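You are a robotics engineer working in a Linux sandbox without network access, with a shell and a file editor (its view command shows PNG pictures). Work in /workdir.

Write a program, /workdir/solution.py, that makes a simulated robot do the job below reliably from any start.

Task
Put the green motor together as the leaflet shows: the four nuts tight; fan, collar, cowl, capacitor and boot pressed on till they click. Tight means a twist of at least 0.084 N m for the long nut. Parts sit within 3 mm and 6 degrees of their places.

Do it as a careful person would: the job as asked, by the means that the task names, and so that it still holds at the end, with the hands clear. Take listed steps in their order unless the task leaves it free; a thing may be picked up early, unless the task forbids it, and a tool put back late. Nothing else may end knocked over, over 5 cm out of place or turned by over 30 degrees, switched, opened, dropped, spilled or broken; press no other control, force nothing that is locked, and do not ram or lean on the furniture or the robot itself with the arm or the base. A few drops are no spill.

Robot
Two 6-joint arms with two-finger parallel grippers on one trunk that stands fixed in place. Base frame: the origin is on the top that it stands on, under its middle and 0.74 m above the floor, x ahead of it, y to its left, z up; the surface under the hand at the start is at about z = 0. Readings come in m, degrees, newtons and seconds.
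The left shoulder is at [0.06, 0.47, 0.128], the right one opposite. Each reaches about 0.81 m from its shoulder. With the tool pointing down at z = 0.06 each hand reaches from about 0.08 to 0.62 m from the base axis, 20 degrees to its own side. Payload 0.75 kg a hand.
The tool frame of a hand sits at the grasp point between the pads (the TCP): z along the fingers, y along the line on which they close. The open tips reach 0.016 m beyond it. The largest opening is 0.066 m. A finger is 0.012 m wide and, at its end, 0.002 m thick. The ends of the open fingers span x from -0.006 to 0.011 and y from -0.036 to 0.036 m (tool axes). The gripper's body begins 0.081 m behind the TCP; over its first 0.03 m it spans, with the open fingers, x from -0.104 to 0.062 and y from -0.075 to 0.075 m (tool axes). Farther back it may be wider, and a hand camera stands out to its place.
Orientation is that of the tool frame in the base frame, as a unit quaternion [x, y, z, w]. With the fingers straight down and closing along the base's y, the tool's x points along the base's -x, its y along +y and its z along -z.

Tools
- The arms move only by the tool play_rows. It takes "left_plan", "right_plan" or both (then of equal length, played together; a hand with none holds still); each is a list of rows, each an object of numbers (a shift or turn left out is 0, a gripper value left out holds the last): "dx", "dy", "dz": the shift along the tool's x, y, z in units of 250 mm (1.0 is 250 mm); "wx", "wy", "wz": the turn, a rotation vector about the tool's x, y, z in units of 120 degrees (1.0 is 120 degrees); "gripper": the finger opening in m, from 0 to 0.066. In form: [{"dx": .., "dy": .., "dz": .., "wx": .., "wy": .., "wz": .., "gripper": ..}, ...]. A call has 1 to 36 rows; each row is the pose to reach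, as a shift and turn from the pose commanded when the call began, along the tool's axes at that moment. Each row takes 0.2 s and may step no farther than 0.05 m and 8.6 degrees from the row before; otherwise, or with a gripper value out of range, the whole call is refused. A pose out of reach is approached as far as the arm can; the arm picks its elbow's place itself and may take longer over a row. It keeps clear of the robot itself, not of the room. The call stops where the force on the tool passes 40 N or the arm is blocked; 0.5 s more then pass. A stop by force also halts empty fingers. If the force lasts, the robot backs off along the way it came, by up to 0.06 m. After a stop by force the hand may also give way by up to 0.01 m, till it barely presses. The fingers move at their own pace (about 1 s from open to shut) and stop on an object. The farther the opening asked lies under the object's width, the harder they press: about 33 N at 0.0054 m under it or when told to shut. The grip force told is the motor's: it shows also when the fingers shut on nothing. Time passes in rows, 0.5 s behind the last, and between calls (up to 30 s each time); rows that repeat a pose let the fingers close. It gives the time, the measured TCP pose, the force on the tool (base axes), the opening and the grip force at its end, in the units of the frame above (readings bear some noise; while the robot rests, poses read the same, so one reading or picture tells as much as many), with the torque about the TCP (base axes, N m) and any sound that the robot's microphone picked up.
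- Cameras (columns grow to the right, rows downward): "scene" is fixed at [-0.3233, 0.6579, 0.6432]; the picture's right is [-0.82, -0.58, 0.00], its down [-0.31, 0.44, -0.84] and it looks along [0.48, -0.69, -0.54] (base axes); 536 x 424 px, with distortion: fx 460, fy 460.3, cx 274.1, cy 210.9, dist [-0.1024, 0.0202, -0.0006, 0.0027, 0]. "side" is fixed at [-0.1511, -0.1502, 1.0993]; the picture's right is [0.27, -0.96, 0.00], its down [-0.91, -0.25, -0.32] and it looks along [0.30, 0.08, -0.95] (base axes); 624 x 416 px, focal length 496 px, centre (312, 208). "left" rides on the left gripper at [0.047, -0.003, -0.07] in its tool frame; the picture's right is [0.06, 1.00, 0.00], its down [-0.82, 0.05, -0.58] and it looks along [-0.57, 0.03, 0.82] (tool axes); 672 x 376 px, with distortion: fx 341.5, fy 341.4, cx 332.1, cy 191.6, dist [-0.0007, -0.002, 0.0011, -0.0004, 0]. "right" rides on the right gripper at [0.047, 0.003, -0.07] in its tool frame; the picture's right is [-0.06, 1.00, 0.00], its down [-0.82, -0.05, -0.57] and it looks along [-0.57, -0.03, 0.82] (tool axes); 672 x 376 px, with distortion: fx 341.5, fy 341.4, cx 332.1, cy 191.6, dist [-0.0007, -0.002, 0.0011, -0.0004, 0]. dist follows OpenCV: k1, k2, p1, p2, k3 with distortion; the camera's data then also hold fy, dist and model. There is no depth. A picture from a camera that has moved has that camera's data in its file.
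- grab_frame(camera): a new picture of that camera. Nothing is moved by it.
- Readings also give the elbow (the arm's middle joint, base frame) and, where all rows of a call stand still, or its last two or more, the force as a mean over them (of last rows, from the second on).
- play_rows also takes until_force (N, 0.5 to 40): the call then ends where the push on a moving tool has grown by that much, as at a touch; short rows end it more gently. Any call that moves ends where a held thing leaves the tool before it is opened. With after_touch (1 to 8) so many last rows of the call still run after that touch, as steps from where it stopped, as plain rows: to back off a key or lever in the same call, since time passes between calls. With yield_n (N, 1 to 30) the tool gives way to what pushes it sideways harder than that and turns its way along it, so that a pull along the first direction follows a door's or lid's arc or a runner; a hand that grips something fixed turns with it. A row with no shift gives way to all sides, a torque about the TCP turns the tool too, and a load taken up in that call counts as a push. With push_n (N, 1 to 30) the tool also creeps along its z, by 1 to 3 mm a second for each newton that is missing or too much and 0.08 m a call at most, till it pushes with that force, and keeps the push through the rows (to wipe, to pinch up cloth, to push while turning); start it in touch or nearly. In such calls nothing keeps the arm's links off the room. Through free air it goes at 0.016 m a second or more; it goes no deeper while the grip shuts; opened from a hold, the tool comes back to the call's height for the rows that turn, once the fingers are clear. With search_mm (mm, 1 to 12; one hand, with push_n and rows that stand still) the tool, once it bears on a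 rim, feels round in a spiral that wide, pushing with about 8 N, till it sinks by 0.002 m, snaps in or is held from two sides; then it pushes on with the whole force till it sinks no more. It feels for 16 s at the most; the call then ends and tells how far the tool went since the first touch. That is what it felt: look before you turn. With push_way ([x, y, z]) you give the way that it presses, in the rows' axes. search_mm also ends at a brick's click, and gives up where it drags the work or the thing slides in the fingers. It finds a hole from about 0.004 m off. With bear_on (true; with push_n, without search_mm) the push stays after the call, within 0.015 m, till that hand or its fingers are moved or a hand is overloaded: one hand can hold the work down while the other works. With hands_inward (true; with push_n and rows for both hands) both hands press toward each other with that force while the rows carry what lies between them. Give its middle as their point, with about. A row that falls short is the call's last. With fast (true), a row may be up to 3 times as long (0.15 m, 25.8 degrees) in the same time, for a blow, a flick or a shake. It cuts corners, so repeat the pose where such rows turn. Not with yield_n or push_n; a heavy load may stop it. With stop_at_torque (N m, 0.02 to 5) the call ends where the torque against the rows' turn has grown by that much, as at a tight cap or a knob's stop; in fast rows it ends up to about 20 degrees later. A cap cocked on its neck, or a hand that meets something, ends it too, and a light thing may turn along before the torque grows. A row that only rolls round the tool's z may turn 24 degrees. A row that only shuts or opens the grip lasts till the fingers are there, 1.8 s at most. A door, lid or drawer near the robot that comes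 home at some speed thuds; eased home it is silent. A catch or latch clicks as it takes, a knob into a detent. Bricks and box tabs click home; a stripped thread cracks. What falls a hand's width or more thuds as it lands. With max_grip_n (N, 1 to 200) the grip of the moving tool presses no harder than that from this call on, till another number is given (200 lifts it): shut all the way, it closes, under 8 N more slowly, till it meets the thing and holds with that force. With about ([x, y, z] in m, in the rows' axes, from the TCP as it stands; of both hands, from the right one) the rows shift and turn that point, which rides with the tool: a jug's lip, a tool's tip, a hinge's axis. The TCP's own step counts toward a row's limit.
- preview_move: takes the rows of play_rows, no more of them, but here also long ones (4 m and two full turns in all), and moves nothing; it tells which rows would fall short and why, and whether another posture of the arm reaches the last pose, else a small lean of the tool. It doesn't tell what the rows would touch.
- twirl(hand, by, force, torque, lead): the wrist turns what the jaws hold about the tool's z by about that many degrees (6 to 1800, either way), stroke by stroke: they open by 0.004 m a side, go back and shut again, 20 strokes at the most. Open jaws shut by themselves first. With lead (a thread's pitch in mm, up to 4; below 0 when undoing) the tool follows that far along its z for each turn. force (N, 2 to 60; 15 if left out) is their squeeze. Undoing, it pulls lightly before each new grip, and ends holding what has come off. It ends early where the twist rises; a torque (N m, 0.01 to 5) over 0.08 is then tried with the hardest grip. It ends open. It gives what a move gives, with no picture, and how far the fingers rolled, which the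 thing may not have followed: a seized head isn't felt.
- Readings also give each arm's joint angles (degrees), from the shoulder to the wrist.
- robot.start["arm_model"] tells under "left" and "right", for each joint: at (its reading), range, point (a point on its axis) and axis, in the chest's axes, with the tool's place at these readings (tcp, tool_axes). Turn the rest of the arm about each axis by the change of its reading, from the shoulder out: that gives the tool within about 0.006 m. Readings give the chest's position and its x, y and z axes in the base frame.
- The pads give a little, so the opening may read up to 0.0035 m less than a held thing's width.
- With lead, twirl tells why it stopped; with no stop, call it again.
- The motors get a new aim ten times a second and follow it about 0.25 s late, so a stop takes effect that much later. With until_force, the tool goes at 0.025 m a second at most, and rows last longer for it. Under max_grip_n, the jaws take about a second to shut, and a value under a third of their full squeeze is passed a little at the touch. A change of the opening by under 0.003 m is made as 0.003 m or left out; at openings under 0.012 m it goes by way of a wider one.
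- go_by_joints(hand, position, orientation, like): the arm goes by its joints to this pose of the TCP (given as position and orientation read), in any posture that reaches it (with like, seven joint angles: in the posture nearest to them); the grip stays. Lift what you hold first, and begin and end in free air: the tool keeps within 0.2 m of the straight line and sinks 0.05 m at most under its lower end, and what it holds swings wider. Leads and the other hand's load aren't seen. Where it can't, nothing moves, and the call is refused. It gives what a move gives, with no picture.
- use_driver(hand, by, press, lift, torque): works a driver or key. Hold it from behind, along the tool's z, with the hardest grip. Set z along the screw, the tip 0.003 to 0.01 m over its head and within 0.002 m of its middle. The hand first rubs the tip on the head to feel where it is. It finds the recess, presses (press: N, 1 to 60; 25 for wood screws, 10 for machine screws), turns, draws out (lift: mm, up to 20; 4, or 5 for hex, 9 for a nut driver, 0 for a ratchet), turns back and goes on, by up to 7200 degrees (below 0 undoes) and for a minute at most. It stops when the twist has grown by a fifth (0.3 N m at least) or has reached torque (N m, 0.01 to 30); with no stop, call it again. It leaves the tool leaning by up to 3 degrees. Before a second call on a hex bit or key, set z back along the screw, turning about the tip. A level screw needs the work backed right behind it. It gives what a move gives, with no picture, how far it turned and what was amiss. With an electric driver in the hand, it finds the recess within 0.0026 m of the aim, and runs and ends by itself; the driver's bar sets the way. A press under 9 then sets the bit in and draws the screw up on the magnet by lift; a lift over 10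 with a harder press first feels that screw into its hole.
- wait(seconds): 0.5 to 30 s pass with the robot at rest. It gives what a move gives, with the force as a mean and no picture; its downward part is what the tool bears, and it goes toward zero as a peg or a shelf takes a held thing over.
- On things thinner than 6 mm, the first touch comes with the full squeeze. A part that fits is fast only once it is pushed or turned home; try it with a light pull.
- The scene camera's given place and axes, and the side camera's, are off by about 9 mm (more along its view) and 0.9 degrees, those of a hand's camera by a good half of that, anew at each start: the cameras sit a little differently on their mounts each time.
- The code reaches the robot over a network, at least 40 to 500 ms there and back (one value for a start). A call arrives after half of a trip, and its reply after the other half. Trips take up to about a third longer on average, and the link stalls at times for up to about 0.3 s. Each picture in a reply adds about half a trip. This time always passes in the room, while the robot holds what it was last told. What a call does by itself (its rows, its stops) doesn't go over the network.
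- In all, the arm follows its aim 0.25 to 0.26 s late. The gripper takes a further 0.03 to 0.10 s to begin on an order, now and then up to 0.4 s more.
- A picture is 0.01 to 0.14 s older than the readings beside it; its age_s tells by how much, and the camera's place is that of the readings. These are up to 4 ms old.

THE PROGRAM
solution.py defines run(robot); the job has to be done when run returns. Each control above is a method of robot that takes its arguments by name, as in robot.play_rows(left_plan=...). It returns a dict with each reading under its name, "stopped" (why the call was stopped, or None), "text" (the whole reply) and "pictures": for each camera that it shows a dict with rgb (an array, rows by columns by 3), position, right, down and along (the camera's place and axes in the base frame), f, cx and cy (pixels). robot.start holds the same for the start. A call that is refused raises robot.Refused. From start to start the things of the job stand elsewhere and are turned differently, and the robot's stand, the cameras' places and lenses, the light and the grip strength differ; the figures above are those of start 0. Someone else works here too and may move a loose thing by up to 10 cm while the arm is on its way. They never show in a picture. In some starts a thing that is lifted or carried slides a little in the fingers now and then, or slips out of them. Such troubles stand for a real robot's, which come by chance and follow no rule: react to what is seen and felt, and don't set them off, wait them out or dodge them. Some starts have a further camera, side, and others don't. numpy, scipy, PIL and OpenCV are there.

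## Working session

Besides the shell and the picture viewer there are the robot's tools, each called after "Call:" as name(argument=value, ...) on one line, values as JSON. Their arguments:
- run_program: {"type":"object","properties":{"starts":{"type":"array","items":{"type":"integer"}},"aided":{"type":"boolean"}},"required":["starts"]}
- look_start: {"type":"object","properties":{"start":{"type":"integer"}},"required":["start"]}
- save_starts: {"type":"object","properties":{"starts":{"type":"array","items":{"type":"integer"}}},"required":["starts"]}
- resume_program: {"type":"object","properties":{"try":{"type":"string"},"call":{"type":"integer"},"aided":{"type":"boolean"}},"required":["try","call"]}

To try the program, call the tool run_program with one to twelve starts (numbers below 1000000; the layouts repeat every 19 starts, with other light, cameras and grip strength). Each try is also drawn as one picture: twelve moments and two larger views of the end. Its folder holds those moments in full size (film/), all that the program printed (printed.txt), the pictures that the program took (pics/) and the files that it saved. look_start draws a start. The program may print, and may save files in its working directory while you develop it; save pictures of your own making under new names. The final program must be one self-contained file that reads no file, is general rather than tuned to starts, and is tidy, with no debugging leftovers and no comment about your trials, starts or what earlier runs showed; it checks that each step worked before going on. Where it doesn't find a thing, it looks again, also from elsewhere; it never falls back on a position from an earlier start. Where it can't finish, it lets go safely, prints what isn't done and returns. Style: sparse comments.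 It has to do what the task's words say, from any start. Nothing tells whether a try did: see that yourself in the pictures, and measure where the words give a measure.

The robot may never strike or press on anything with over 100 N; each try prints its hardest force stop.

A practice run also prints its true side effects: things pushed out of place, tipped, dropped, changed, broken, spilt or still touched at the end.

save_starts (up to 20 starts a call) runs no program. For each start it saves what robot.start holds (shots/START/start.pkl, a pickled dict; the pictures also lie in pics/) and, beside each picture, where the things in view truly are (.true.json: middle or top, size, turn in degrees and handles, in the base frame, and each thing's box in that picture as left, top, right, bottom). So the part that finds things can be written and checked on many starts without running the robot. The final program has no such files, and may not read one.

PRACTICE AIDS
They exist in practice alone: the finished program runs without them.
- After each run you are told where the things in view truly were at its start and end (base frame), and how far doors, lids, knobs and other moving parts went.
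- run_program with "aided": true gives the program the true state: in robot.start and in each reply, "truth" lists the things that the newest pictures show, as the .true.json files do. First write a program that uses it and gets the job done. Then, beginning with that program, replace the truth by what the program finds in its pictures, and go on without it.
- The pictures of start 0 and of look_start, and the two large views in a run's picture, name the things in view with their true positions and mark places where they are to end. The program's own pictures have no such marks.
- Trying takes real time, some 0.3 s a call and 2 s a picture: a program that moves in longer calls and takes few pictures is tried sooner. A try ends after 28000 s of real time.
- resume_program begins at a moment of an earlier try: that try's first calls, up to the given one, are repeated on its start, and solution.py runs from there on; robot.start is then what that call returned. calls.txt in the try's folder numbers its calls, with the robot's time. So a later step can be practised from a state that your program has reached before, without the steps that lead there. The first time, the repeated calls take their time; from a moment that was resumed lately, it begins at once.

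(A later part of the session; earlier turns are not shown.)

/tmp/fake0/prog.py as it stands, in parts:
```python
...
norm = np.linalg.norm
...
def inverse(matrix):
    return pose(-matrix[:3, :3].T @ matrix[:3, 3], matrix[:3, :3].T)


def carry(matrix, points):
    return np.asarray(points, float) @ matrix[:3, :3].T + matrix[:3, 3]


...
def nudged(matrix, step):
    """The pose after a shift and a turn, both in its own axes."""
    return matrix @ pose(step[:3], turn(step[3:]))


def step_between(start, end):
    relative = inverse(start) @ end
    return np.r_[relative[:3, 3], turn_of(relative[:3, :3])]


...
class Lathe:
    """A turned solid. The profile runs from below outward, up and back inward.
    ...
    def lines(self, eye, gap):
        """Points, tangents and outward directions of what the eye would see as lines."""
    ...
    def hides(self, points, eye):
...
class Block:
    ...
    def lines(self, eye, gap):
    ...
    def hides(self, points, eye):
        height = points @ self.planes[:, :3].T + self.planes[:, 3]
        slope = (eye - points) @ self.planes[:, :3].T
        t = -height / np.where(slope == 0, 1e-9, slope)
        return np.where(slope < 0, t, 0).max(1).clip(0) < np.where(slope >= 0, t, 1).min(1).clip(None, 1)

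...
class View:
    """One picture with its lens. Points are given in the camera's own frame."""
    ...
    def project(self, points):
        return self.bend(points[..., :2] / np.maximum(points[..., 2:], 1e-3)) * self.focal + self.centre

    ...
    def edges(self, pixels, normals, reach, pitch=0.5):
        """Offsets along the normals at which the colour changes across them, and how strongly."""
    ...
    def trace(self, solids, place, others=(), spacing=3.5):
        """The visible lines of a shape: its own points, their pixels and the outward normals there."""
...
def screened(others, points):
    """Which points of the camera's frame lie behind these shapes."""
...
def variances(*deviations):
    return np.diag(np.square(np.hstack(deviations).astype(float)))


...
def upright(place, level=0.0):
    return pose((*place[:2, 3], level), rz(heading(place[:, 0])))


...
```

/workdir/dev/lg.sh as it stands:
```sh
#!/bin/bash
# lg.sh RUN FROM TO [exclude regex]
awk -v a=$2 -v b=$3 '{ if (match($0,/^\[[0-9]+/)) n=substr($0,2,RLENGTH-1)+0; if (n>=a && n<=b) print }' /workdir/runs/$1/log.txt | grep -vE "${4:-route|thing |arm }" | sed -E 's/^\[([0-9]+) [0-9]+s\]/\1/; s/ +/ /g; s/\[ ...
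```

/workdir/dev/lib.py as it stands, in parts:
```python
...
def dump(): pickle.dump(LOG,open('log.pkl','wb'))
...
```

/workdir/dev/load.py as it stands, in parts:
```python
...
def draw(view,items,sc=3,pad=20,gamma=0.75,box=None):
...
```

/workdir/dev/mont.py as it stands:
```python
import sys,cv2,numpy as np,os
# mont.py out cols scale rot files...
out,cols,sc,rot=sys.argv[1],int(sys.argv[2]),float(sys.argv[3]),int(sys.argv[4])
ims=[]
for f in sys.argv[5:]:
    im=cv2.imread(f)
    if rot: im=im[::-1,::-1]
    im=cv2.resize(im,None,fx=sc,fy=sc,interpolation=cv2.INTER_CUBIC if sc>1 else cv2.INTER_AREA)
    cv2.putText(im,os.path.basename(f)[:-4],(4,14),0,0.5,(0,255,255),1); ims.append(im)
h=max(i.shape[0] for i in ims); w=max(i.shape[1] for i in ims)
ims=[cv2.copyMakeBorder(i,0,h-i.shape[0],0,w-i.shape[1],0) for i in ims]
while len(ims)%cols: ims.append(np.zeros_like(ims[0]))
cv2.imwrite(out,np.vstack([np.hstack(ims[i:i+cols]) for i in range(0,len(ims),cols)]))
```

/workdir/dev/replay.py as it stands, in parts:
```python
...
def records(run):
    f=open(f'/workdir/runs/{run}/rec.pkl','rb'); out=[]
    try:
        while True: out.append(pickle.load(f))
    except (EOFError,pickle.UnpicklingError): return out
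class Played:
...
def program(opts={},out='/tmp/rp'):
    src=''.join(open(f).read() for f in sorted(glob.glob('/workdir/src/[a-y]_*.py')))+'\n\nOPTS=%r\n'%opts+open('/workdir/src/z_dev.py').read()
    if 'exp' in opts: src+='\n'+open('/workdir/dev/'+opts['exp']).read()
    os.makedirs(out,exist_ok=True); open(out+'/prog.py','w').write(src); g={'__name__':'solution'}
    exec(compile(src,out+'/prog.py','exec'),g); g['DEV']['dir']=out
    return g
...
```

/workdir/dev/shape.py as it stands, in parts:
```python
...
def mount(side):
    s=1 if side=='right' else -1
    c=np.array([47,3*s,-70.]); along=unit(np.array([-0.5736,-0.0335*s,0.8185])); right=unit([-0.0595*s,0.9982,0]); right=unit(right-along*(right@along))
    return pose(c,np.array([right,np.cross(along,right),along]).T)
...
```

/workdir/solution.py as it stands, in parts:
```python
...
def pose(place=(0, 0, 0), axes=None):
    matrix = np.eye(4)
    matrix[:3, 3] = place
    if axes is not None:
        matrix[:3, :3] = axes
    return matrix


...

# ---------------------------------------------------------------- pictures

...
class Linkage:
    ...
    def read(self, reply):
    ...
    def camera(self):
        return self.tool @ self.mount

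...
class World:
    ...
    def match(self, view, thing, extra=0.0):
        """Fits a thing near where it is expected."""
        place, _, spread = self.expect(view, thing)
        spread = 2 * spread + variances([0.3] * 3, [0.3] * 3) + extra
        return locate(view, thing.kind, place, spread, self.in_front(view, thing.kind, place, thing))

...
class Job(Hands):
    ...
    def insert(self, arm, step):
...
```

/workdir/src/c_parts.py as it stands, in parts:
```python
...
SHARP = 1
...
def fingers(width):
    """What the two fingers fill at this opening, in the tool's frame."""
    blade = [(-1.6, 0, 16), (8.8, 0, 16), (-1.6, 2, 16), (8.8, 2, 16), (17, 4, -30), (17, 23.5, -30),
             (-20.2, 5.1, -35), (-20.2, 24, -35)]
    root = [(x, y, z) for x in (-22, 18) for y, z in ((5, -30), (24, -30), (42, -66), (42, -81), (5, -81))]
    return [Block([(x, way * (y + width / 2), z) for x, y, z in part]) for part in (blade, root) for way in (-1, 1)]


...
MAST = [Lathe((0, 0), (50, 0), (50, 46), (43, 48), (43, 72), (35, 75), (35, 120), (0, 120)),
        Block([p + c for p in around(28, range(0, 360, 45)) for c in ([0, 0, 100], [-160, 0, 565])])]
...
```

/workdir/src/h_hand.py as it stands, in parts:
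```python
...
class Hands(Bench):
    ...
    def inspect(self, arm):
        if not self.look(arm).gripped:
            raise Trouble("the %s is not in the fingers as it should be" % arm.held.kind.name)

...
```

```bash
cd /workdir; dev/lg.sh 016_start0 441 455 'route|seek' 170; cat > dev/zoom.py <<'EOF'
"""zoom.py OUT RUN cx cy half scale N...: crops of raw pictures (turned upright) taken at these calls."""
import sys; sys.path.insert(0,'/workdir/dev')
from replay import records
import numpy as np, cv2, re
out,run=sys.argv[1:3]; cx,cy,hx,hy,sc,cols=map(int,sys.argv[3:9]); R=records(run)
first=int(re.match(r'\[(\d+)',open(f'/workdir/runs/{run}/log.txt').readline())[1]); first=first if 'state' in open(f'/workdir/runs/{run}/solution.py').read().split('OPTS=')[1].split('\n')[0] else 0
T=[]
for n in map(int,sys.argv[9:]):
    im=list(R[n-first][2]['pictures'].values())[0]['rgb'][::-1,::-1,::-1][max(cy-hy,0):cy+hy,max(cx-hx,0):cx+hx]
    im=cv2.resize((255*(im/255.)**0.65).astype(np.uint8),None,fx=sc,fy=sc,interpolation=cv2.INTER_CUBIC); cv2.putText(im,str(n),(3,14),0,0.5,(0,255,255)); T.append(im)
while len(T)%cols: T.append(T[0]*0)
cv2.imwrite(out,np.vstack([np.hstack(T[i:i+cols]) for i in range(0,len(T),cols)]))
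EOF
python dev/zoom.py v/a.png 016_start0 330 230 55 45 5 3 158 161 171; python dev/mont.py v/b.png 3 0.42 0 runs/016_start0/o/{314,333,359,370,445,453}.jpg
```

```text
441 feel boot 0.5 0.91 0.99 [-0. -0.01 0. 0. 0.02 -0.]
441 view 441 right ousing 0.76/0.2/0.0 | cup 0.66/0.7/0.0
441 settle 0 [0.31 0.01 -0.89 0.72 -0.12 -0.33]
441 truth blue capacitor boot [140, -94, 122] z [0.115, 0.13] yaw -52.0 tilt 0 
441 ===== gate boot cpu 51 real 1630
442 gate 107.0 foot 101.24 off [-0.08 -0.2 -2.6] [-0.1 -0.6 0.8]
443 feel boot 0.5 0.89 1.0 [0.02 -0. 0. -0. -0.06 -0.]
443 view 443 right ousing 0.69/0.2/0.0 | cup 0.66/0.6/0.0
443 truth blue capacitor boot [140, -94, 109] z [0.101, 0.118] yaw -52.0 tilt 2 
444 seat 94.74 [-0.3 -2.3 4.1]
445 feel boot 0.5 0.9 1.0 [0.07 0.57 3.93 2.34 -0.25 -0.01]
445 view 445 right ousing 0.80/0.1/0.0 | cup 0.67/0.6/0.0
445 truth blue capacitor boot [140, -93, 108] z [0.1, 0.116] yaw -53.0 tilt 0 
445 ===== press boot cpu 52 real 1651
446 push 8 98.61 [0.1 -0.2 10.6] [0.01, -0.05, -0.02] 0.89 34.9
447 push 12 97.91 [-0.5 -0.7 12.8] [-0.04, -0.08, -0.03] 0.96 34.9
448 push 16 90.56 [0.9 1.1 8.7] [-0.04, 0.0, -0.02] 1.82 34.9
449 TROUBLE the boot has slipped out of the fingers
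453 view 453 right ousing 0.82/0.1/0.0 | shield 0.62/0.1/0.0 | acitor 0.19/0.7/0.0 X0 | cup 0.58/0.7/0.0
453 ===== boot cpu 52 real 1698
455 view 455 right ousing 0.76/0.2/0.0 | acitor 0.40/0.7/0.0 X0 | cup 0.64/0.7/0.0 | boot 0.05/0.9/0.0 X0
```

View /workdir/v/a.png

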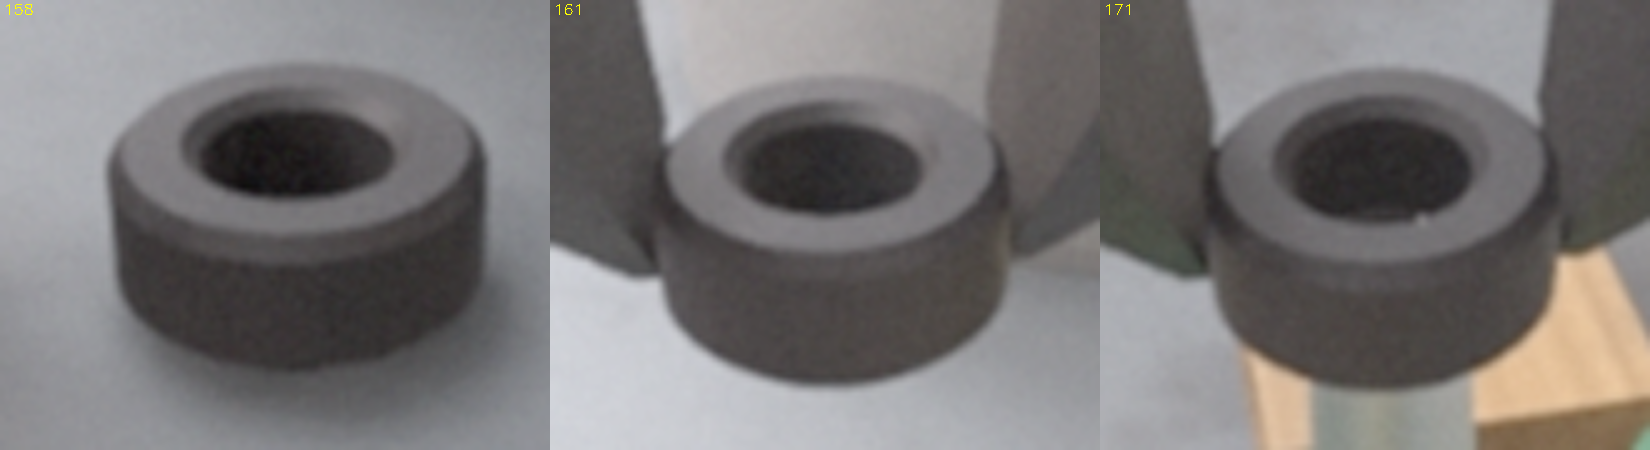

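View /workdir/v/b.png

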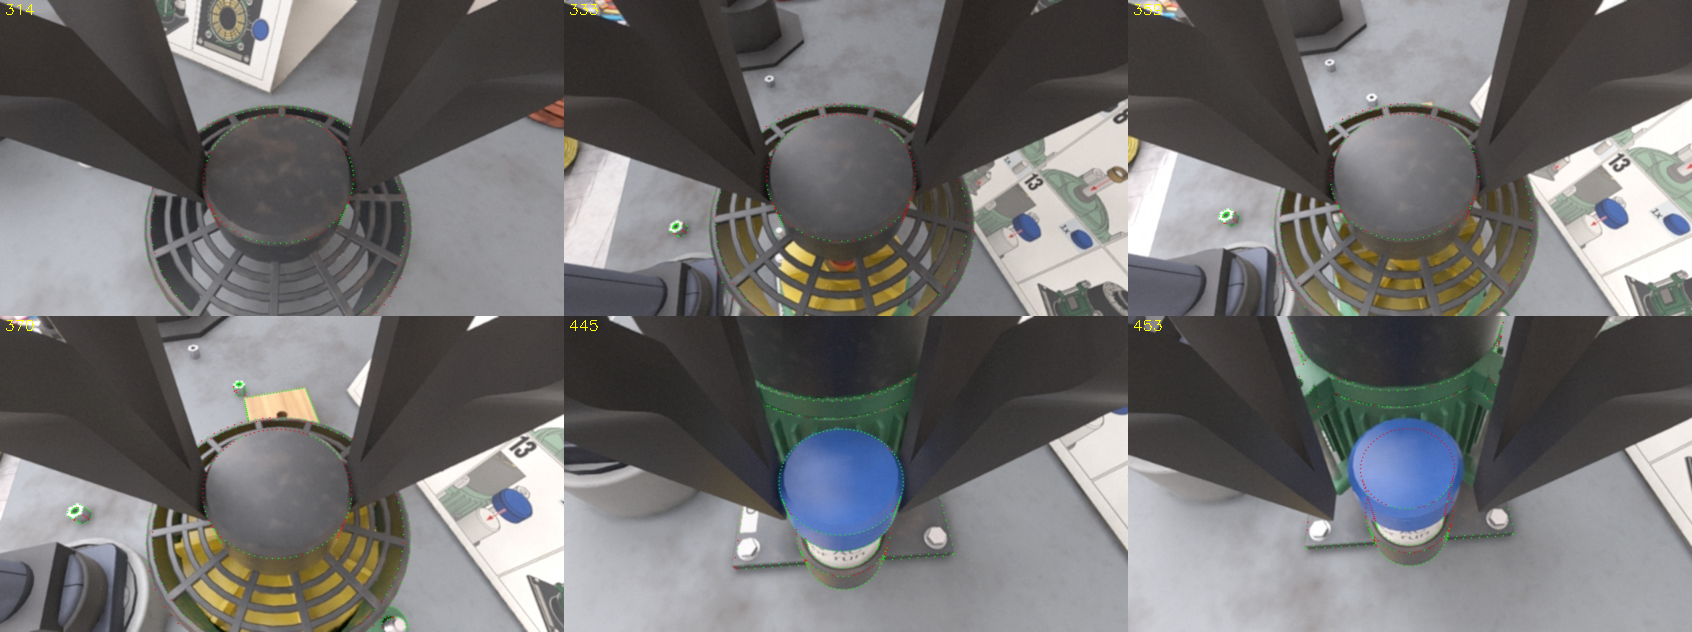

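```bash
cd /workdir; cat dev/shape.py | head -50; cat > dev/oz.py <<'EOF'
"""oz.py OUT cx cy hx hy scale cols FILES: crops of overlay pictures (coordinates of the raw upright picture)."""
import sys,cv2,numpy as np
out=sys.argv[1]; cx,cy,hx,hy=(2*int(v) for v in sys.argv[2:6]); sc=float(sys.argv[6])/2; cols=int(sys.argv[7]); T=[]
for f in sys.argv[8:]:
    im=cv2.resize(cv2.imread(f)[max(cy-hy,0):cy+hy,max(cx-hx,0):cx+hx],None,fx=sc,fy=sc,interpolation=cv2.INTER_CUBIC if sc>1 else cv2.INTER_AREA); cv2.putText(im,f[-7:-4],(3,14),0,0.5,(0,255,255)); T.append(im)
while len(T)%cols: T.append(T[0]*0)
cv2.imwrite(out,np.vstack([np.hstack(T[i:i+cols]) for i in range(0,len(T),cols)]))
EOF
python dev/oz.py v/a.png 332 220 75 60 3.6 3 runs/015_start7/o/{071,081,104}.jpg runs/016_start0/o/{201,276,230}.jpg
```

```text
exec(open('/workdir/dev/load.py').read())
sys.path.insert(0,'/workdir/dev')
from scipy.spatial import cKDTree
def ba_views():
    V=oldviews('004_start0'); cams=pickle.load(open('dev/ba004.pkl','rb'))[0]
    for n,v in V.items():
        v.camera=pose(cams[n].c*1000,cams[n].R); v.name=n
        v.screens=[(fingers(v.width),inverse(shifted(mount(v.side),[-2.4,7.5,6.1] if v.side=='left' else [-1,.3,5.3])))]
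    return V
def mount(side):
    s=1 if side=='right' else -1
    c=np.array([47,3*s,-70.]); along=unit(np.array([-0.5736,-0.0335*s,0.8185])); right=unit([-0.0595*s,0.9982,0]); right=unit(right-along*(right@along))
    return pose(c,np.array([right,np.cross(along,right),along]).T)
if 'fingers' not in globals():
  def fingers(w):
    return [Block([(x,s*(y+w/2),z) for x,y,z in [(7,-1,17),(-5.5,-1,17),(7,4,17),(-5.5,4,17),(13,15,-20),(-23,3,-35),(-30,4,-60),(20,30,-60),(-30,45,-60)]]) for s in (-1,1)]
def refine(model,P,items,free,reaches=(6,4,3,2,2),sig=2.0):
    "items: [view, place in camera frame, spread]"
    P=dict(P); P0=dict(P); guess=[it[1] for it in items]; cur=list(guess)
    for reach in reaches:
        solids=model(**P); n=len(free); N=np.zeros((n+6*len(items),)*2); b=np.zeros(len(N)); fits=[]
        pert=[model(**{**P,k:P[k]+0.01}) for k in free]
        for i,(v,_,S) in enumerate(items):
            f=Fit.__new__(Fit); f.view,f.solids,f.place,f.others=v,solids,cur[i],()
            pts,px,nr=f.visible(); off,st=v.edges(px,nr,reach+1)
            lk=st/(st+8)*np.exp(-0.5*(off/(0.6*reach))**2); best=np.arange(len(pts)),lk.argmax(1); w=lk[best]/(lk[best]+0.15)/0.4**2*min(1,200/len(pts)); r=off[best]
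            J=np.zeros((len(pts),len(N))); eye=inverse(cur[i])[:3,3]
            for k,m in enumerate(pert):
                Q=np.vstack([s.lines(eye,3.5*norm(eye)/v.focal[0])[0] for s in m if s.seen]); d,j=cKDTree(Q).query(pts)
                J[:,k]=np.where(d<0.06,((v.project(carry(cur[i],Q[j]))-px)*nr).sum(1)/0.01,0)
            for k,e in enumerate(np.eye(6)*0.02): J[:,n+6*i+k]=((v.project(carry(nudged(cur[i],e),pts))-px)*nr).sum(1)/0.02
            N+=J.T@(w[:,None]*J); b+=J.T@(w*r); sl=slice(n+6*i,n+6*i+6); Si=np.linalg.inv(S); N[sl,sl]+=Si; b[sl]-=Si@step_between(guess[i],cur[i])
            f.points=pts; f.hits=(np.abs(r)<0.9)&(st[best]>2.5); fits.append(f)
        for k,name in enumerate(free): N[k,k]+=sig**-2; b[k]-=(P[name]-P0[name])/sig**2
        x=np.linalg.solve(N,b); sd=np.sqrt(np.diag(np.linalg.inv(N)))
        for k,name in enumerate(free): P[name]+=x[k]
        for i in range(len(items)): cur[i]=nudged(cur[i],x[n+6*i:n+6*i+6])
    print(', '.join(f'{k}={P[k]:.2f}({s:.2f})' for k,s in zip(free,sd)),'hits',[round(f.hits.mean(),2) for f in fits])
    return P,fits
def item(v,world,solids,S=(3,3,1,0.7,0.7,2),reach=12):
    p=inverse(v.camera)@world; p=slide(v,solids,p,reach); return [v,p,np.diag(np.square(S))]
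import inspect
def dflt(m): return {k:float(p.default) for k,p in inspect.signature(m).parameters.items()}
def pnp(v,place,pts,px):
    from scipy.optimize import least_squares
    px=np.array([671,375])-np.array(px); r=least_squares(lambda x:np.r_[(v.project(carry(nudged(place,x),pts))-px).ravel(),x*[.01,.01,.01,.3,.3,.01]],np.zeros(6)); print(r.fun[:-6].round(1),r.x.round(1)); return nudged(place,r.x)
```

View /workdir/v/a.png

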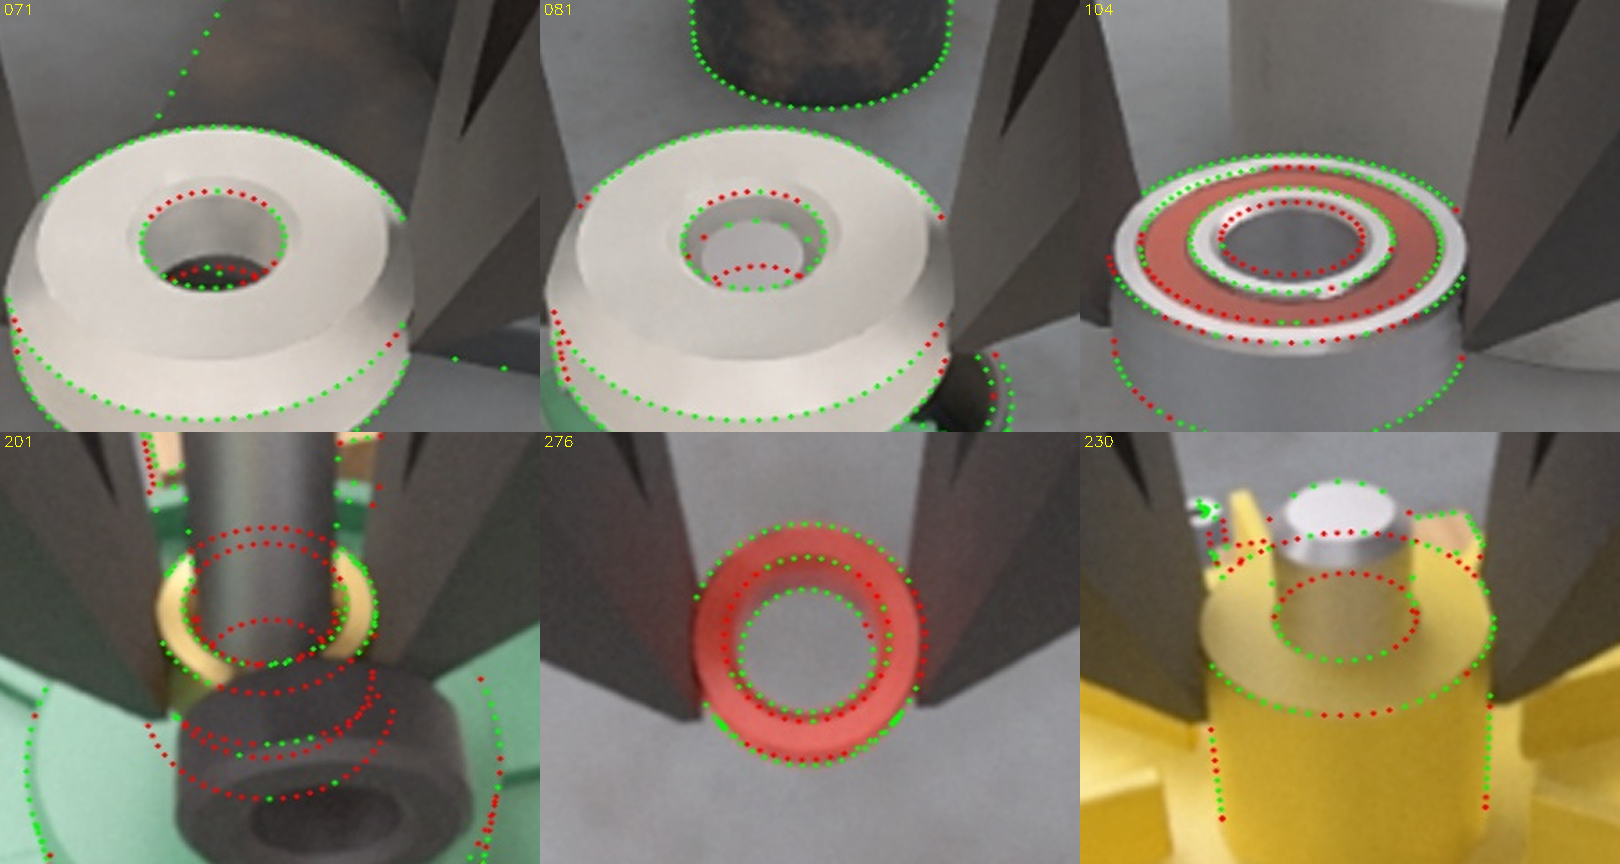

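```bash
cd /workdir; cat > dev/harvest.py <<'EOF'
"""harvest.py RUN...: replays runs with their own program and stores every fit in runs/RUN/fits.pkl."""
import sys,os,pickle
sys.path.insert(0,'/workdir/dev')
from replay import Played
for run in sys.argv[1:]:
    g={'__name__':'solution'}; exec(compile(open(f'/workdir/runs/{run}/solution.py').read(),'s','exec'),g)
    d='/tmp/hv_'+run; os.makedirs(d,exist_ok=True); g['DEV'].update(dir=d,draw=False); out=[]; pics={}
    own={id(v.solids):v.name for v in g.values() if isinstance(v,g['Kind'])}; own[id(g['MAST'])]='mast'
    def nf(view,thing,fit):
        if fit.count<15: return
        pics[view.number]=dict(rgb=view.rgb,f=view.focal[0],fy=view.focal[1],cx=view.centre[0],cy=view.centre[1],dist=view.lens,right=view.told[:3,0],down=view.told[:3,1],along=view.told[:3,2],position=view.told[:3,3]/1000)
        out.append(dict(n=view.number,kind=thing.kind.name,state=thing.state,place=fit.place,score=fit.score,share=fit.share,camera=view.camera.copy(),mount=view.arm.mount.copy(),width=view.arm.width,pose=thing.pose.copy(),others=[(own.get(id(s),'fingers'),p) for s,p in fit.others],run=run))
    g['note_fit']=nf; g['checkpoint']=lambda *a:None
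    g['run'](Played(run)); pickle.dump((out,pics),open(f'/workdir/runs/{run}/fits.pkl','wb')); print(run,len(out),len(pics),open(d+'/log.txt').read().splitlines()[-1])
EOF
export OMP_NUM_THREADS=1 OPENBLAS_NUM_THREADS=1; (timeout 500 python dev/harvest.py 016_start0 015_start0 015_start1 > /tmp/f1.txt 2>&1 & timeout 500 python dev/harvest.py 015_start2 015_start7 014_start0 > /tmp/f2.txt 2>&1; wait); grep -E "^01" /tmp/f1.txt /tmp/f2.txt; python - <<'EOF'
import json,glob
seen={}
for f in glob.glob('/workdir/shots/0/pics/*.true.json'):
    for t in json.load(open(f))['things']: seen[t['name']]=(t['size'],t['foot_top_z'])
print(seen)
EOF
```

```text
/tmp/f2.txt:015_start2 337 75 [269 355s] END cpu 78 real 106
/tmp/f2.txt:015_start7 333 74 [259 369s] END cpu 142 real 81
/tmp/f2.txt:014_start0 66 20 [319 520s] END cpu 150 real 9
{'cleaned rotor': ([0.045, 0.045, 0.165], [0.008, 0.173]), 'white grease slinger': ([0.03, 0.03, 0.008], [0.0, 0.008]), 'sealed motor bearing': ([0.026, 0.026, 0.008], [0.0, 0.008]), 'green end shield': ([0.095, 0.095, 0.024], [0.0, 0.024]), 'black dust seal': ([0.02, 0.02, 0.008], [0.0, 0.008]), 'brass spacer': ([0.016, 0.016, 0.008], [0.0, 0.008]), 'long nut': ([0.013, 0.015, 0.014], [0.0, 0.014]), 'yellow cooling fan': ([0.074, 0.074, 0.022], [0.0, 0.022]), 'red fan collar': ([0.017, 0.017, 0.009], [0.0, 0.009]), 'black fan cowl': ([0.088, 0.088, 0.068], [0.0, 0.069]), 'white motor capacitor': ([0.03, 0.03, 0.056], [0.0, 0.056]), 'blue capacitor boot': ([0.036, 0.036, 0.015], [0.0, 0.015]), 'winding wire coil': ([0.11, 0.105, 0.018], [0.0, 0.018])}
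```

```bash
cd /workdir; cat /tmp/f1.txt | tail -5; ls runs/*/fits.pkl; free -m
```

```text
runs/014_start0/fits.pkl
runs/015_start2/fits.pkl
runs/015_start7/fits.pkl
               total        used        free      shared  buff/cache   available
Mem:            3984         367        3475          13         362        3617
Swap:              0           0           0
```

```bash
cd /workdir; sed -i 's/g\[.run.\](Played(run));/P=Played(run.split(":")[0]); P.left=P.left[:int(os.environ.get("N",9999))]; g["run"](P);/' dev/harvest.py; export OMP_NUM_THREADS=1 OPENBLAS_NUM_THREADS=1; (N=303 timeout 300 python -u dev/harvest.py 016_start0 > /tmp/f1.txt 2>&1 & timeout 400 python -u dev/harvest.py 015_start0 015_start1 > /tmp/f2.txt 2>&1; wait); tail -3 /tmp/f1.txt; grep -E "^01" /tmp/f2.txt; tail -2 /tmp/hv_016_start0/log.txt | cut -c1-200; grep END runs/016_start0/log.txt
```

```text
016_start0 336 92 [455 606s] END cpu 47 real 53
015_start0 324 71 [204 290s] END cpu 55 real 63
015_start1 368 72 [256 355s] END cpu 112 real 59
[455 606s] stopped by option
[455 606s] END cpu 47 real 53
[586 964s] END cpu 147 real 2578
```

```bash
cd /workdir; cat > dev/refine.py <<'EOF'
import sys,pickle,glob,inspect
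sys.path.insert(0,'/workdir/dev')
from replay import program
globals().update({k:v for k,v in program().items() if k!='__name__'})
KINDS={v.name:v for v in list(globals().values()) if isinstance(v,Kind)}
def items(kind,states=('loose','held'),far=170,most=30,runs='*',ok=lambda r:True,least=0.5):
    out=[]
    for f in sorted(glob.glob(f'/workdir/runs/{runs}/fits.pkl')):
        R,P=pickle.load(open(f,'rb'))
        out+=[(r,P[r['n']]) for r in R if r['kind']==kind and r['state'] in states and r['score']>least and norm(r['place'][:3,3])<far and ok(r)]
    out=[out[i] for i in sorted(np.random.default_rng(0).permutation(len(out))[:most])]; its=[]
    for r,p in out:
        v=View(p); v.camera=r['camera']; v.r=r
        others=[(fingers(round(r['width'])) if n=='fingers' else MAST if n=='mast' else KINDS[n].solids,pl) for n,pl in r['others']]
        if r['state']=='held': its.append([v,r['place'],variances(1.5,1.5,1.5,2,2,1),others])
        else: its.append([v,inverse(r['camera'])@(upright(r['camera']@r['place']) if r['state']=='loose' and kind!='rotor' else r['pose']),variances(3,3,0.5,0.2,0.2,2) if r['state']=='loose' else variances(.6,.6,.6,.3,.3,1),others])
    return its
def refine(model,its,fixed=(),reaches=(4,3,2,2,1.6,1.6),sig=1.5):
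    P={k:float(p.default) for k,p in inspect.signature(model).parameters.items()}; P0=dict(P); free=[k for k in P if k not in fixed]; n=len(free)
    cur=[it[0].r['place'] for it in its]; sw=np.zeros(len(its))
    for reach in reaches:
        solids=model(**P); N=np.zeros((n+7*len(its),)*2); b=np.zeros(len(N)); pert=[model(**{**P,k:P[k]+0.01}) for k in free]; sc=[]; draw=[]
        for i,(v,guess,S,others) in enumerate(its):
            pts,px,nr,_=v.trace(solids,cur[i],others); sl=slice(n+7*i,n+7*i+6); Si=np.linalg.inv(S); N[sl,sl]+=Si; b[sl]-=Si@step_between(guess,cur[i]); N[n+7*i+6,n+7*i+6]+=0.2**-2
            if len(pts)<8: continue
            off,st=v.edges(px,nr,reach+1); lk=st/(st+8)*np.exp(-0.5*(off/(0.6*reach))**2); best=np.arange(len(pts)),lk.argmax(1); w=lk[best]/(lk[best]+0.15)/0.4**2*min(1,100/len(pts)); r=off[best]
            J=np.zeros((len(pts),len(N))); eye=inverse(cur[i])[:3,3]; J[:,n+7*i+6]=1
            for k,m in enumerate(pert):
                Q=np.vstack([s.lines(eye,3.5*norm(eye)/v.focal[0])[0] for s in m if s.seen]); d,j=cKDTree(Q).query(pts)
                J[:,k]=np.where(d<0.06,((v.project(carry(cur[i],Q[j]))-px)*nr).sum(1)/0.01,0)
            for k,e in enumerate(np.eye(6)*0.02): J[:,n+7*i+k]=((v.project(carry(nudged(cur[i],e),pts))-px)*nr).sum(1)/0.02
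            N+=J.T@(w[:,None]*J); b+=J.T@(w*r); hit=(np.abs(r)<0.9)&(st[best]>2); sc.append((v.r['state']=='held',hit.mean())); draw.append((v,px,hit))
        for k,name in enumerate(free): N[k,k]+=sig**-2; b[k]-=(P[name]-P0[name])/sig**2
        x=np.linalg.solve(N,b); sd=np.sqrt(np.diag(np.linalg.inv(N)))
        for k,name in enumerate(free): P[name]+=x[k]
        for i in range(len(its)): cur[i]=nudged(cur[i],x[n+7*i:n+7*i+6])
    sc=np.array(sc); print(', '.join(f'{k}={P[k]:.2f}({s:.2f})' for k,s in zip(free,sd)),'| hits loose %.2f (%d) held %.2f (%d)'%(sc[sc[:,0]==0,1].mean(),(sc[:,0]==0).sum(),sc[sc[:,0]==1,1].mean() if sc[:,0].any() else 0,sc[:,0].sum()))
    return draw
def tile(draws,out,size=400,cols=4):
    T=[]
    for v,px,hit in draws:
        c=(px.min(0)+px.max(0))/2; s=size/(np.ptp(px,axis=0).max()*1.15); M=np.array([[-s,0,size/2+s*c[0]],[0,-s,size/2+s*c[1]]])
        im=cv2.warpAffine((255*(v.rgb[:,:,::-1]/255.)**0.65).astype(np.uint8),M,(size,size),flags=cv2.INTER_CUBIC)
        for p,h in zip(px@M[:,:2].T+M[:,2],hit): cv2.circle(im,tuple(int(a*16) for a in p),18,(0,255,0) if h else (0,0,255),-1,cv2.LINE_AA,4)
        cv2.putText(im,'%s %d'%(v.r['run'][:3]+v.r['run'][9:],v.r['n']),(3,14),0,0.5,(0,255,255)); T.append(im)
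    while len(T)%cols: T.append(T[0]*0)
    cv2.imwrite(out,np.vstack([np.hstack(T[i:i+cols]) for i in range(0,len(T),cols)]))
def pick(d):
    h=[x for x in d if x[0].r['state']=='held']; l=sorted([x for x in d if x[0].r['state']!='held'],key=lambda x:norm(x[0].r['place'][:3,3]))
    return l[:1]+h[:1]
S=SHARP
EOF
cat > /tmp/r1.py <<'EOF'
exec(open('/workdir/dev/refine.py').read())
high=lambda r: r['state']!='held' or not 90<(r['camera']@r['place'])[2,3]<178
D=[]
def slinger(R=15,H=8,z1=4.5,r2=13.2,hole=5.4,m=6.4,mz=7,b=0.5): return [Lathe((hole,0),(R-b,0),(R,b),(R,z1,S),(r2,H,S),(m,H,S),(hole,mz,S))]
D+=pick(refine(slinger,items('slinger',ok=high),('H',)))
def bearing(R=13,H=8,e=0.4,r1=10.8,r2=7.3,hole=5.2,m=0.5): return [Lathe((hole,0),(R-e,0),(R,e),(R,H-e),(R-e,H,S),(r1,H,S),(r2,H,S),(hole+m,H),(hole,H-m,S))]
D+=pick(refine(bearing,items('bearing',ok=high),('H',)))
def rng(R=8,H=8,e=0.4,hole=5.2,m=0.7,mz=0.7): return [Lathe((hole,0),(R-e,0),(R,e),(R,H-e),(R-e,H,S),(hole+m,H,S),(hole,H-mz))]
D+=pick(refine(rng,items('spacer',ok=high),('H',)))
def col(R=8.5,H=9,e=0.5,hole=5.2,m=0.7,mz=0.7): return rng(R,H,e,hole,m,mz)
D+=pick(refine(col,items('collar',ok=high),('H',)))
def seal(R=10,H=8,e=1,hole=5.2,m=0.9,mz=0.9): return [Lathe((hole,0),(R-e,0),(R,e),(R,H-e),(R-e,H,S),(hole+m,H),(hole,H-mz,S))]
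D+=pick(refine(seal,items('dust seal',('loose',)),('H',)))
def cowl(R=44,z1=49.2,r2=42.8,z2=50.3,r3=41.5,k=21.6,kz=66.6,kr=19.7,H=68.5): return [Lathe((42.5, 0), (R, 0), (R, z1), (r2, z2,S), (r3, z2, S), (r3, 48.3)),Lathe((0, 48), (k, 48), (k, kz), (kr, H,S), (0, H)),Lathe((0, 47), (42, 47), (42, 49), (0, 49), seen=False)]
D+=pick(refine(cowl,items('cowl',far=260,least=0.4),('H',)))
tile(D,'/workdir/v/a.png',400,4)
EOF
export OMP_NUM_THREADS=1 OPENBLAS_NUM_THREADS=1; timeout 500 python /tmp/r1.py 2>&1 | tail
```

```text
R=15.46(0.02), z1=5.15(0.01), r2=12.90(0.01), hole=5.34(0.01), m=6.25(0.01), mz=6.63(0.02), b=0.50(1.50) | hits loose 0.81 (15) held 0.81 (15)
R=12.79(0.02), e=0.01(0.01), r1=10.90(0.01), r2=7.39(0.01), hole=5.36(0.01), m=0.58(0.02) | hits loose 0.82 (15) held 0.80 (15)
R=7.93(0.01), e=0.00(0.01), hole=5.78(0.01), m=0.22(0.01), mz=0.47(0.05) | hits loose 0.92 (27) held 0.95 (3)
R=8.55(0.03), e=-0.00(0.01), hole=5.32(0.02), m=-0.08(0.03), mz=-0.44(1.38) | hits loose 0.80 (3) held 0.69 (4)
R=9.98(0.01), e=0.84(0.01), hole=5.44(0.01), m=0.39(0.02), mz=1.34(0.02) | hits loose 0.86 (30) held 0.00 (0)
R=44.17(0.07), z1=49.14(0.06), r2=43.00(0.06), z2=50.38(0.05), r3=41.88(0.06), k=22.06(0.03), kz=66.70(0.03), kr=20.56(0.03) | hits loose 0.76 (11) held 0.69 (15)
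```

View /workdir/v/a.png

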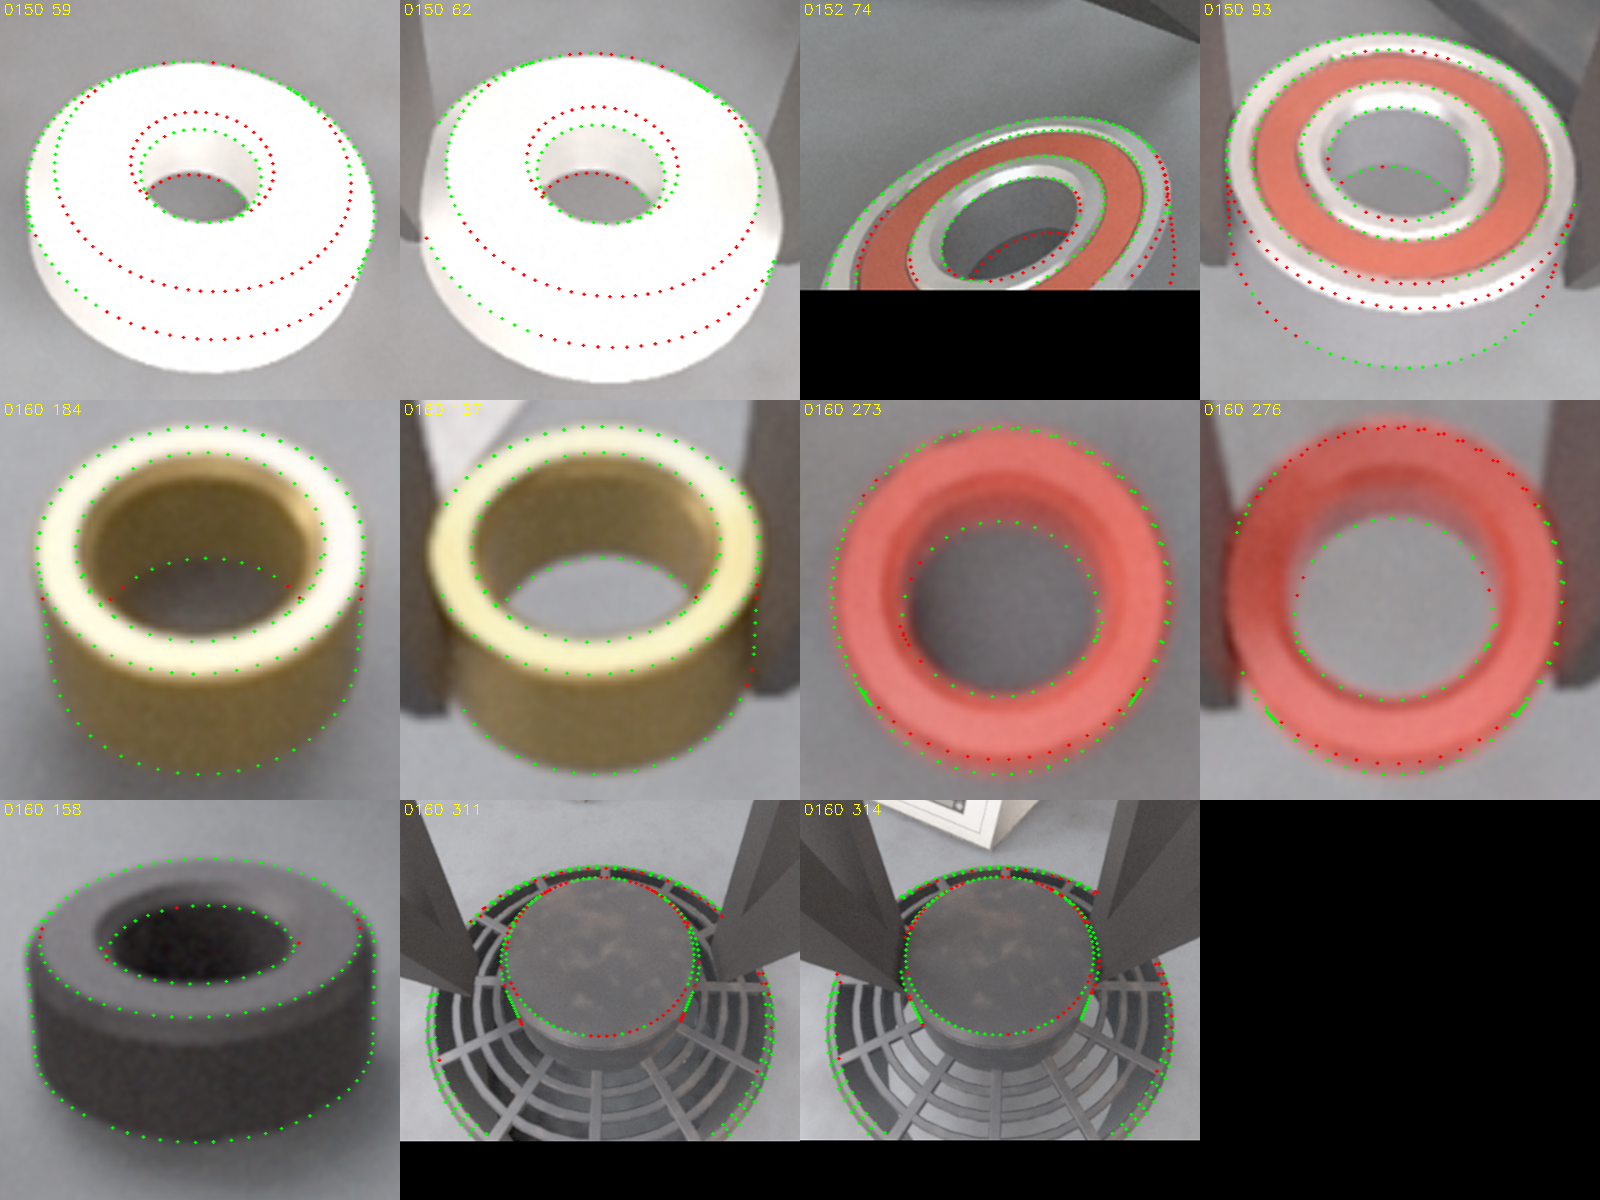

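```bash
cd /workdir; cat > /tmp/r2.py <<'EOF'
exec(open('/workdir/dev/refine.py').read())
L=Lathe((5.3,0),(14.5,0),(15,0.5),(15,5,1),(13,8,1),(6,8,1),(5.3,7,1))
for eye in ([60,0,80],[80,0,50]):
    eye=np.array(eye,float); p,t,o=L.lines(eye,1.); h=L.hides(p+0.15*o,eye)
    print({z:(int((p[:,2]==z).sum()),int(h[p[:,2]==z].sum())) for z in (0,0.5,5,8)})
EOF
python /tmp/r2.py
```

```text
{0: (18, 6), 0.5: (37, 0), 5: (63, 0), 8: (118, 0)}
{0: (37, 18), 0.5: (20, 0), 5: (51, 0), 8: (118, 0)}
```

```bash
cd /workdir; cat > /tmp/r2.py <<'EOF'
exec(open('/workdir/dev/refine.py').read())
L=Lathe((5.34,0),(14.96,0),(15.46,0.5),(15.46,5.15,1),(12.9,8,1),(6.25,8,1),(5.34,6.63,1))
v,g,S_,o=items('slinger',runs='015_start0',ok=lambda r:r['n']==59)[0]
eye=inverse(v.r['place'])[:3,3]; print(eye)
p,t,ou=L.lines(eye,1.); h=L.hides(p+0.15*ou,eye); print({z:(int((p[:,2]==z).sum()),int(h[p[:,2]==z].sum())) for z in (0,0.5,5.15,8)})
s=screened(o,carry(v.r['place'],p)); print(len(o),{z:int(s[p[:,2]==z].sum()) for z in (0,0.5,5.15,8)})
p,px,n,_=v.trace([L],v.r['place'],o); print({z:int((p[:,2]==z).sum()) for z in (0,0.5,5.15,8)})
EOF
python /tmp/r2.py
```

```text
[-23.02  49.57  74.48]
{0: (17, 4), 0.5: (37, 0), 5.15: (74, 0), 8: (120, 0)}
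3 {0: 0, 0.5: 0, 5.15: 0, 8: 0}
{0: 13, 0.5: 37, 5.15: 74, 8: 126}
```

```bash
cd /workdir; cat > /tmp/r1.py <<'EOF'
exec(open('/workdir/dev/refine.py').read())
high=lambda r: r['state']!='held' or not 90<(r['camera']@r['place'])[2,3]<178
D=[]
def slinger(R=15,H=8,z1=5.1,r2=12.9,hole=5.35,m=6.3,mz=6.8,h0=0.8): return [Lathe((hole+1,0),(R,0),(R,z1),(r2,H),(m,H),(hole,mz,S),(hole,h0))]
D+=pick(refine(slinger,items('slinger',ok=high),('H',)))
refine(slinger,items('slinger',ok=high),('H','R'))
def bearing(R=13,H=8,e=0.5,r1=10.9,r2=7.4,hole=5.35,m=0.6,h0=0.6,z2=7.8): return [Lathe((hole+.6,0),(R,0),(R,H-e,S),(R-e,H),(r1,z2,S),(r2,z2,S),(hole+m,H),(hole,H-m,S),(hole,h0))]
D+=pick(refine(bearing,items('bearing',ok=high),('H',)))
refine(bearing,items('bearing',ok=high),('H','R'))
def rng(R=8,H=8,e=0.2,hole=5.4,m=6,mz=7.3,h0=0.6): return [Lathe((m,0),(R,0),(R,H-e,S),(R-.2,H),(m,H,S),(hole,mz),(hole,h0))]
D+=pick(refine(rng,items('spacer',ok=high),('H',)))
def col(R=8.5,H=9,e=0.3,hole=5.35,m=6.1,mz=8.2,h0=0.6): return rng(R,H,e,hole,m,mz,h0)
D+=pick(refine(col,items('collar',ok=high,far=300),('H','mz')))
def cowl(R=44,z1=49.2,r2=43,z2=50.4,r3=41.9,k=22,kz=66.7,kr=20.5,H=68.5): return [Lathe((42.5, 0), (R, 0), (R, z1), (r2, z2), (r3, z2), (r3, 48.3)),Lathe((0, 48), (k, 48), (k, kz), (kr, H,S), (0, H)),Lathe((0, 47), (42, 47), (42, 49), (0, 49), seen=False)]
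D+=pick(refine(cowl,items('cowl',far=260,least=0.4),('H','r3')))
def fan(R=37,t=2.4,h=10.8,H=22,hole=5.3): return [Lathe((5.2,0),(R,0),(R,t),(h,t),(h,H,S),(hole,H,S))]
D+=pick(refine(fan,items('fan',far=200,ok=high),('H',)))
tile(D,'/workdir/v/a.png',400,4)
EOF
export OMP_NUM_THREADS=1 OPENBLAS_NUM_THREADS=1; timeout 500 python /tmp/r1.py 2>&1 | tail
```

```text
R=15.10(0.02), z1=5.34(0.02), r2=12.44(0.02), hole=5.23(0.01), m=6.52(0.04), mz=6.82(0.01), h0=0.75(0.02) | hits loose 0.98 (15) held 0.98 (15)
z1=5.37(0.02), r2=12.37(0.02), hole=5.22(0.01), m=6.50(0.04), mz=6.82(0.01), h0=0.80(0.02) | hits loose 0.98 (15) held 0.98 (15)
R=12.86(0.01), e=0.78(0.02), r1=10.87(0.01), r2=7.35(0.01), hole=5.32(0.01), m=1.00(0.03), h0=0.25(0.04), z2=7.52(0.02) | hits loose 0.84 (15) held 0.83 (15)
e=0.85(0.03), r1=10.94(0.01), r2=7.40(0.01), hole=5.34(0.01), m=1.04(0.03), h0=0.15(0.04), z2=7.50(0.02) | hits loose 0.85 (15) held 0.85 (15)
R=7.93(0.01), e=0.22(0.01), hole=5.85(0.02), m=6.03(0.01), mz=6.69(0.19), h0=-0.46(0.05) | hits loose 0.92 (27) held 0.95 (3)
R=8.54(0.03), e=2.47(0.17), hole=5.32(0.03), m=6.14(0.03), h0=0.14(0.15) | hits loose 0.79 (6) held 0.85 (4)
R=44.25(0.05), z1=48.91(0.06), r2=43.00(1.50), z2=50.40(1.50), k=22.08(0.02), kz=66.66(0.02), kr=20.57(0.02) | hits loose 0.76 (11) held 0.67 (15)
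R=37.12(0.05), t=2.34(0.05), h=10.98(0.02), hole=5.17(0.02) | hits loose 0.80 (27) held 0.79 (3)
```

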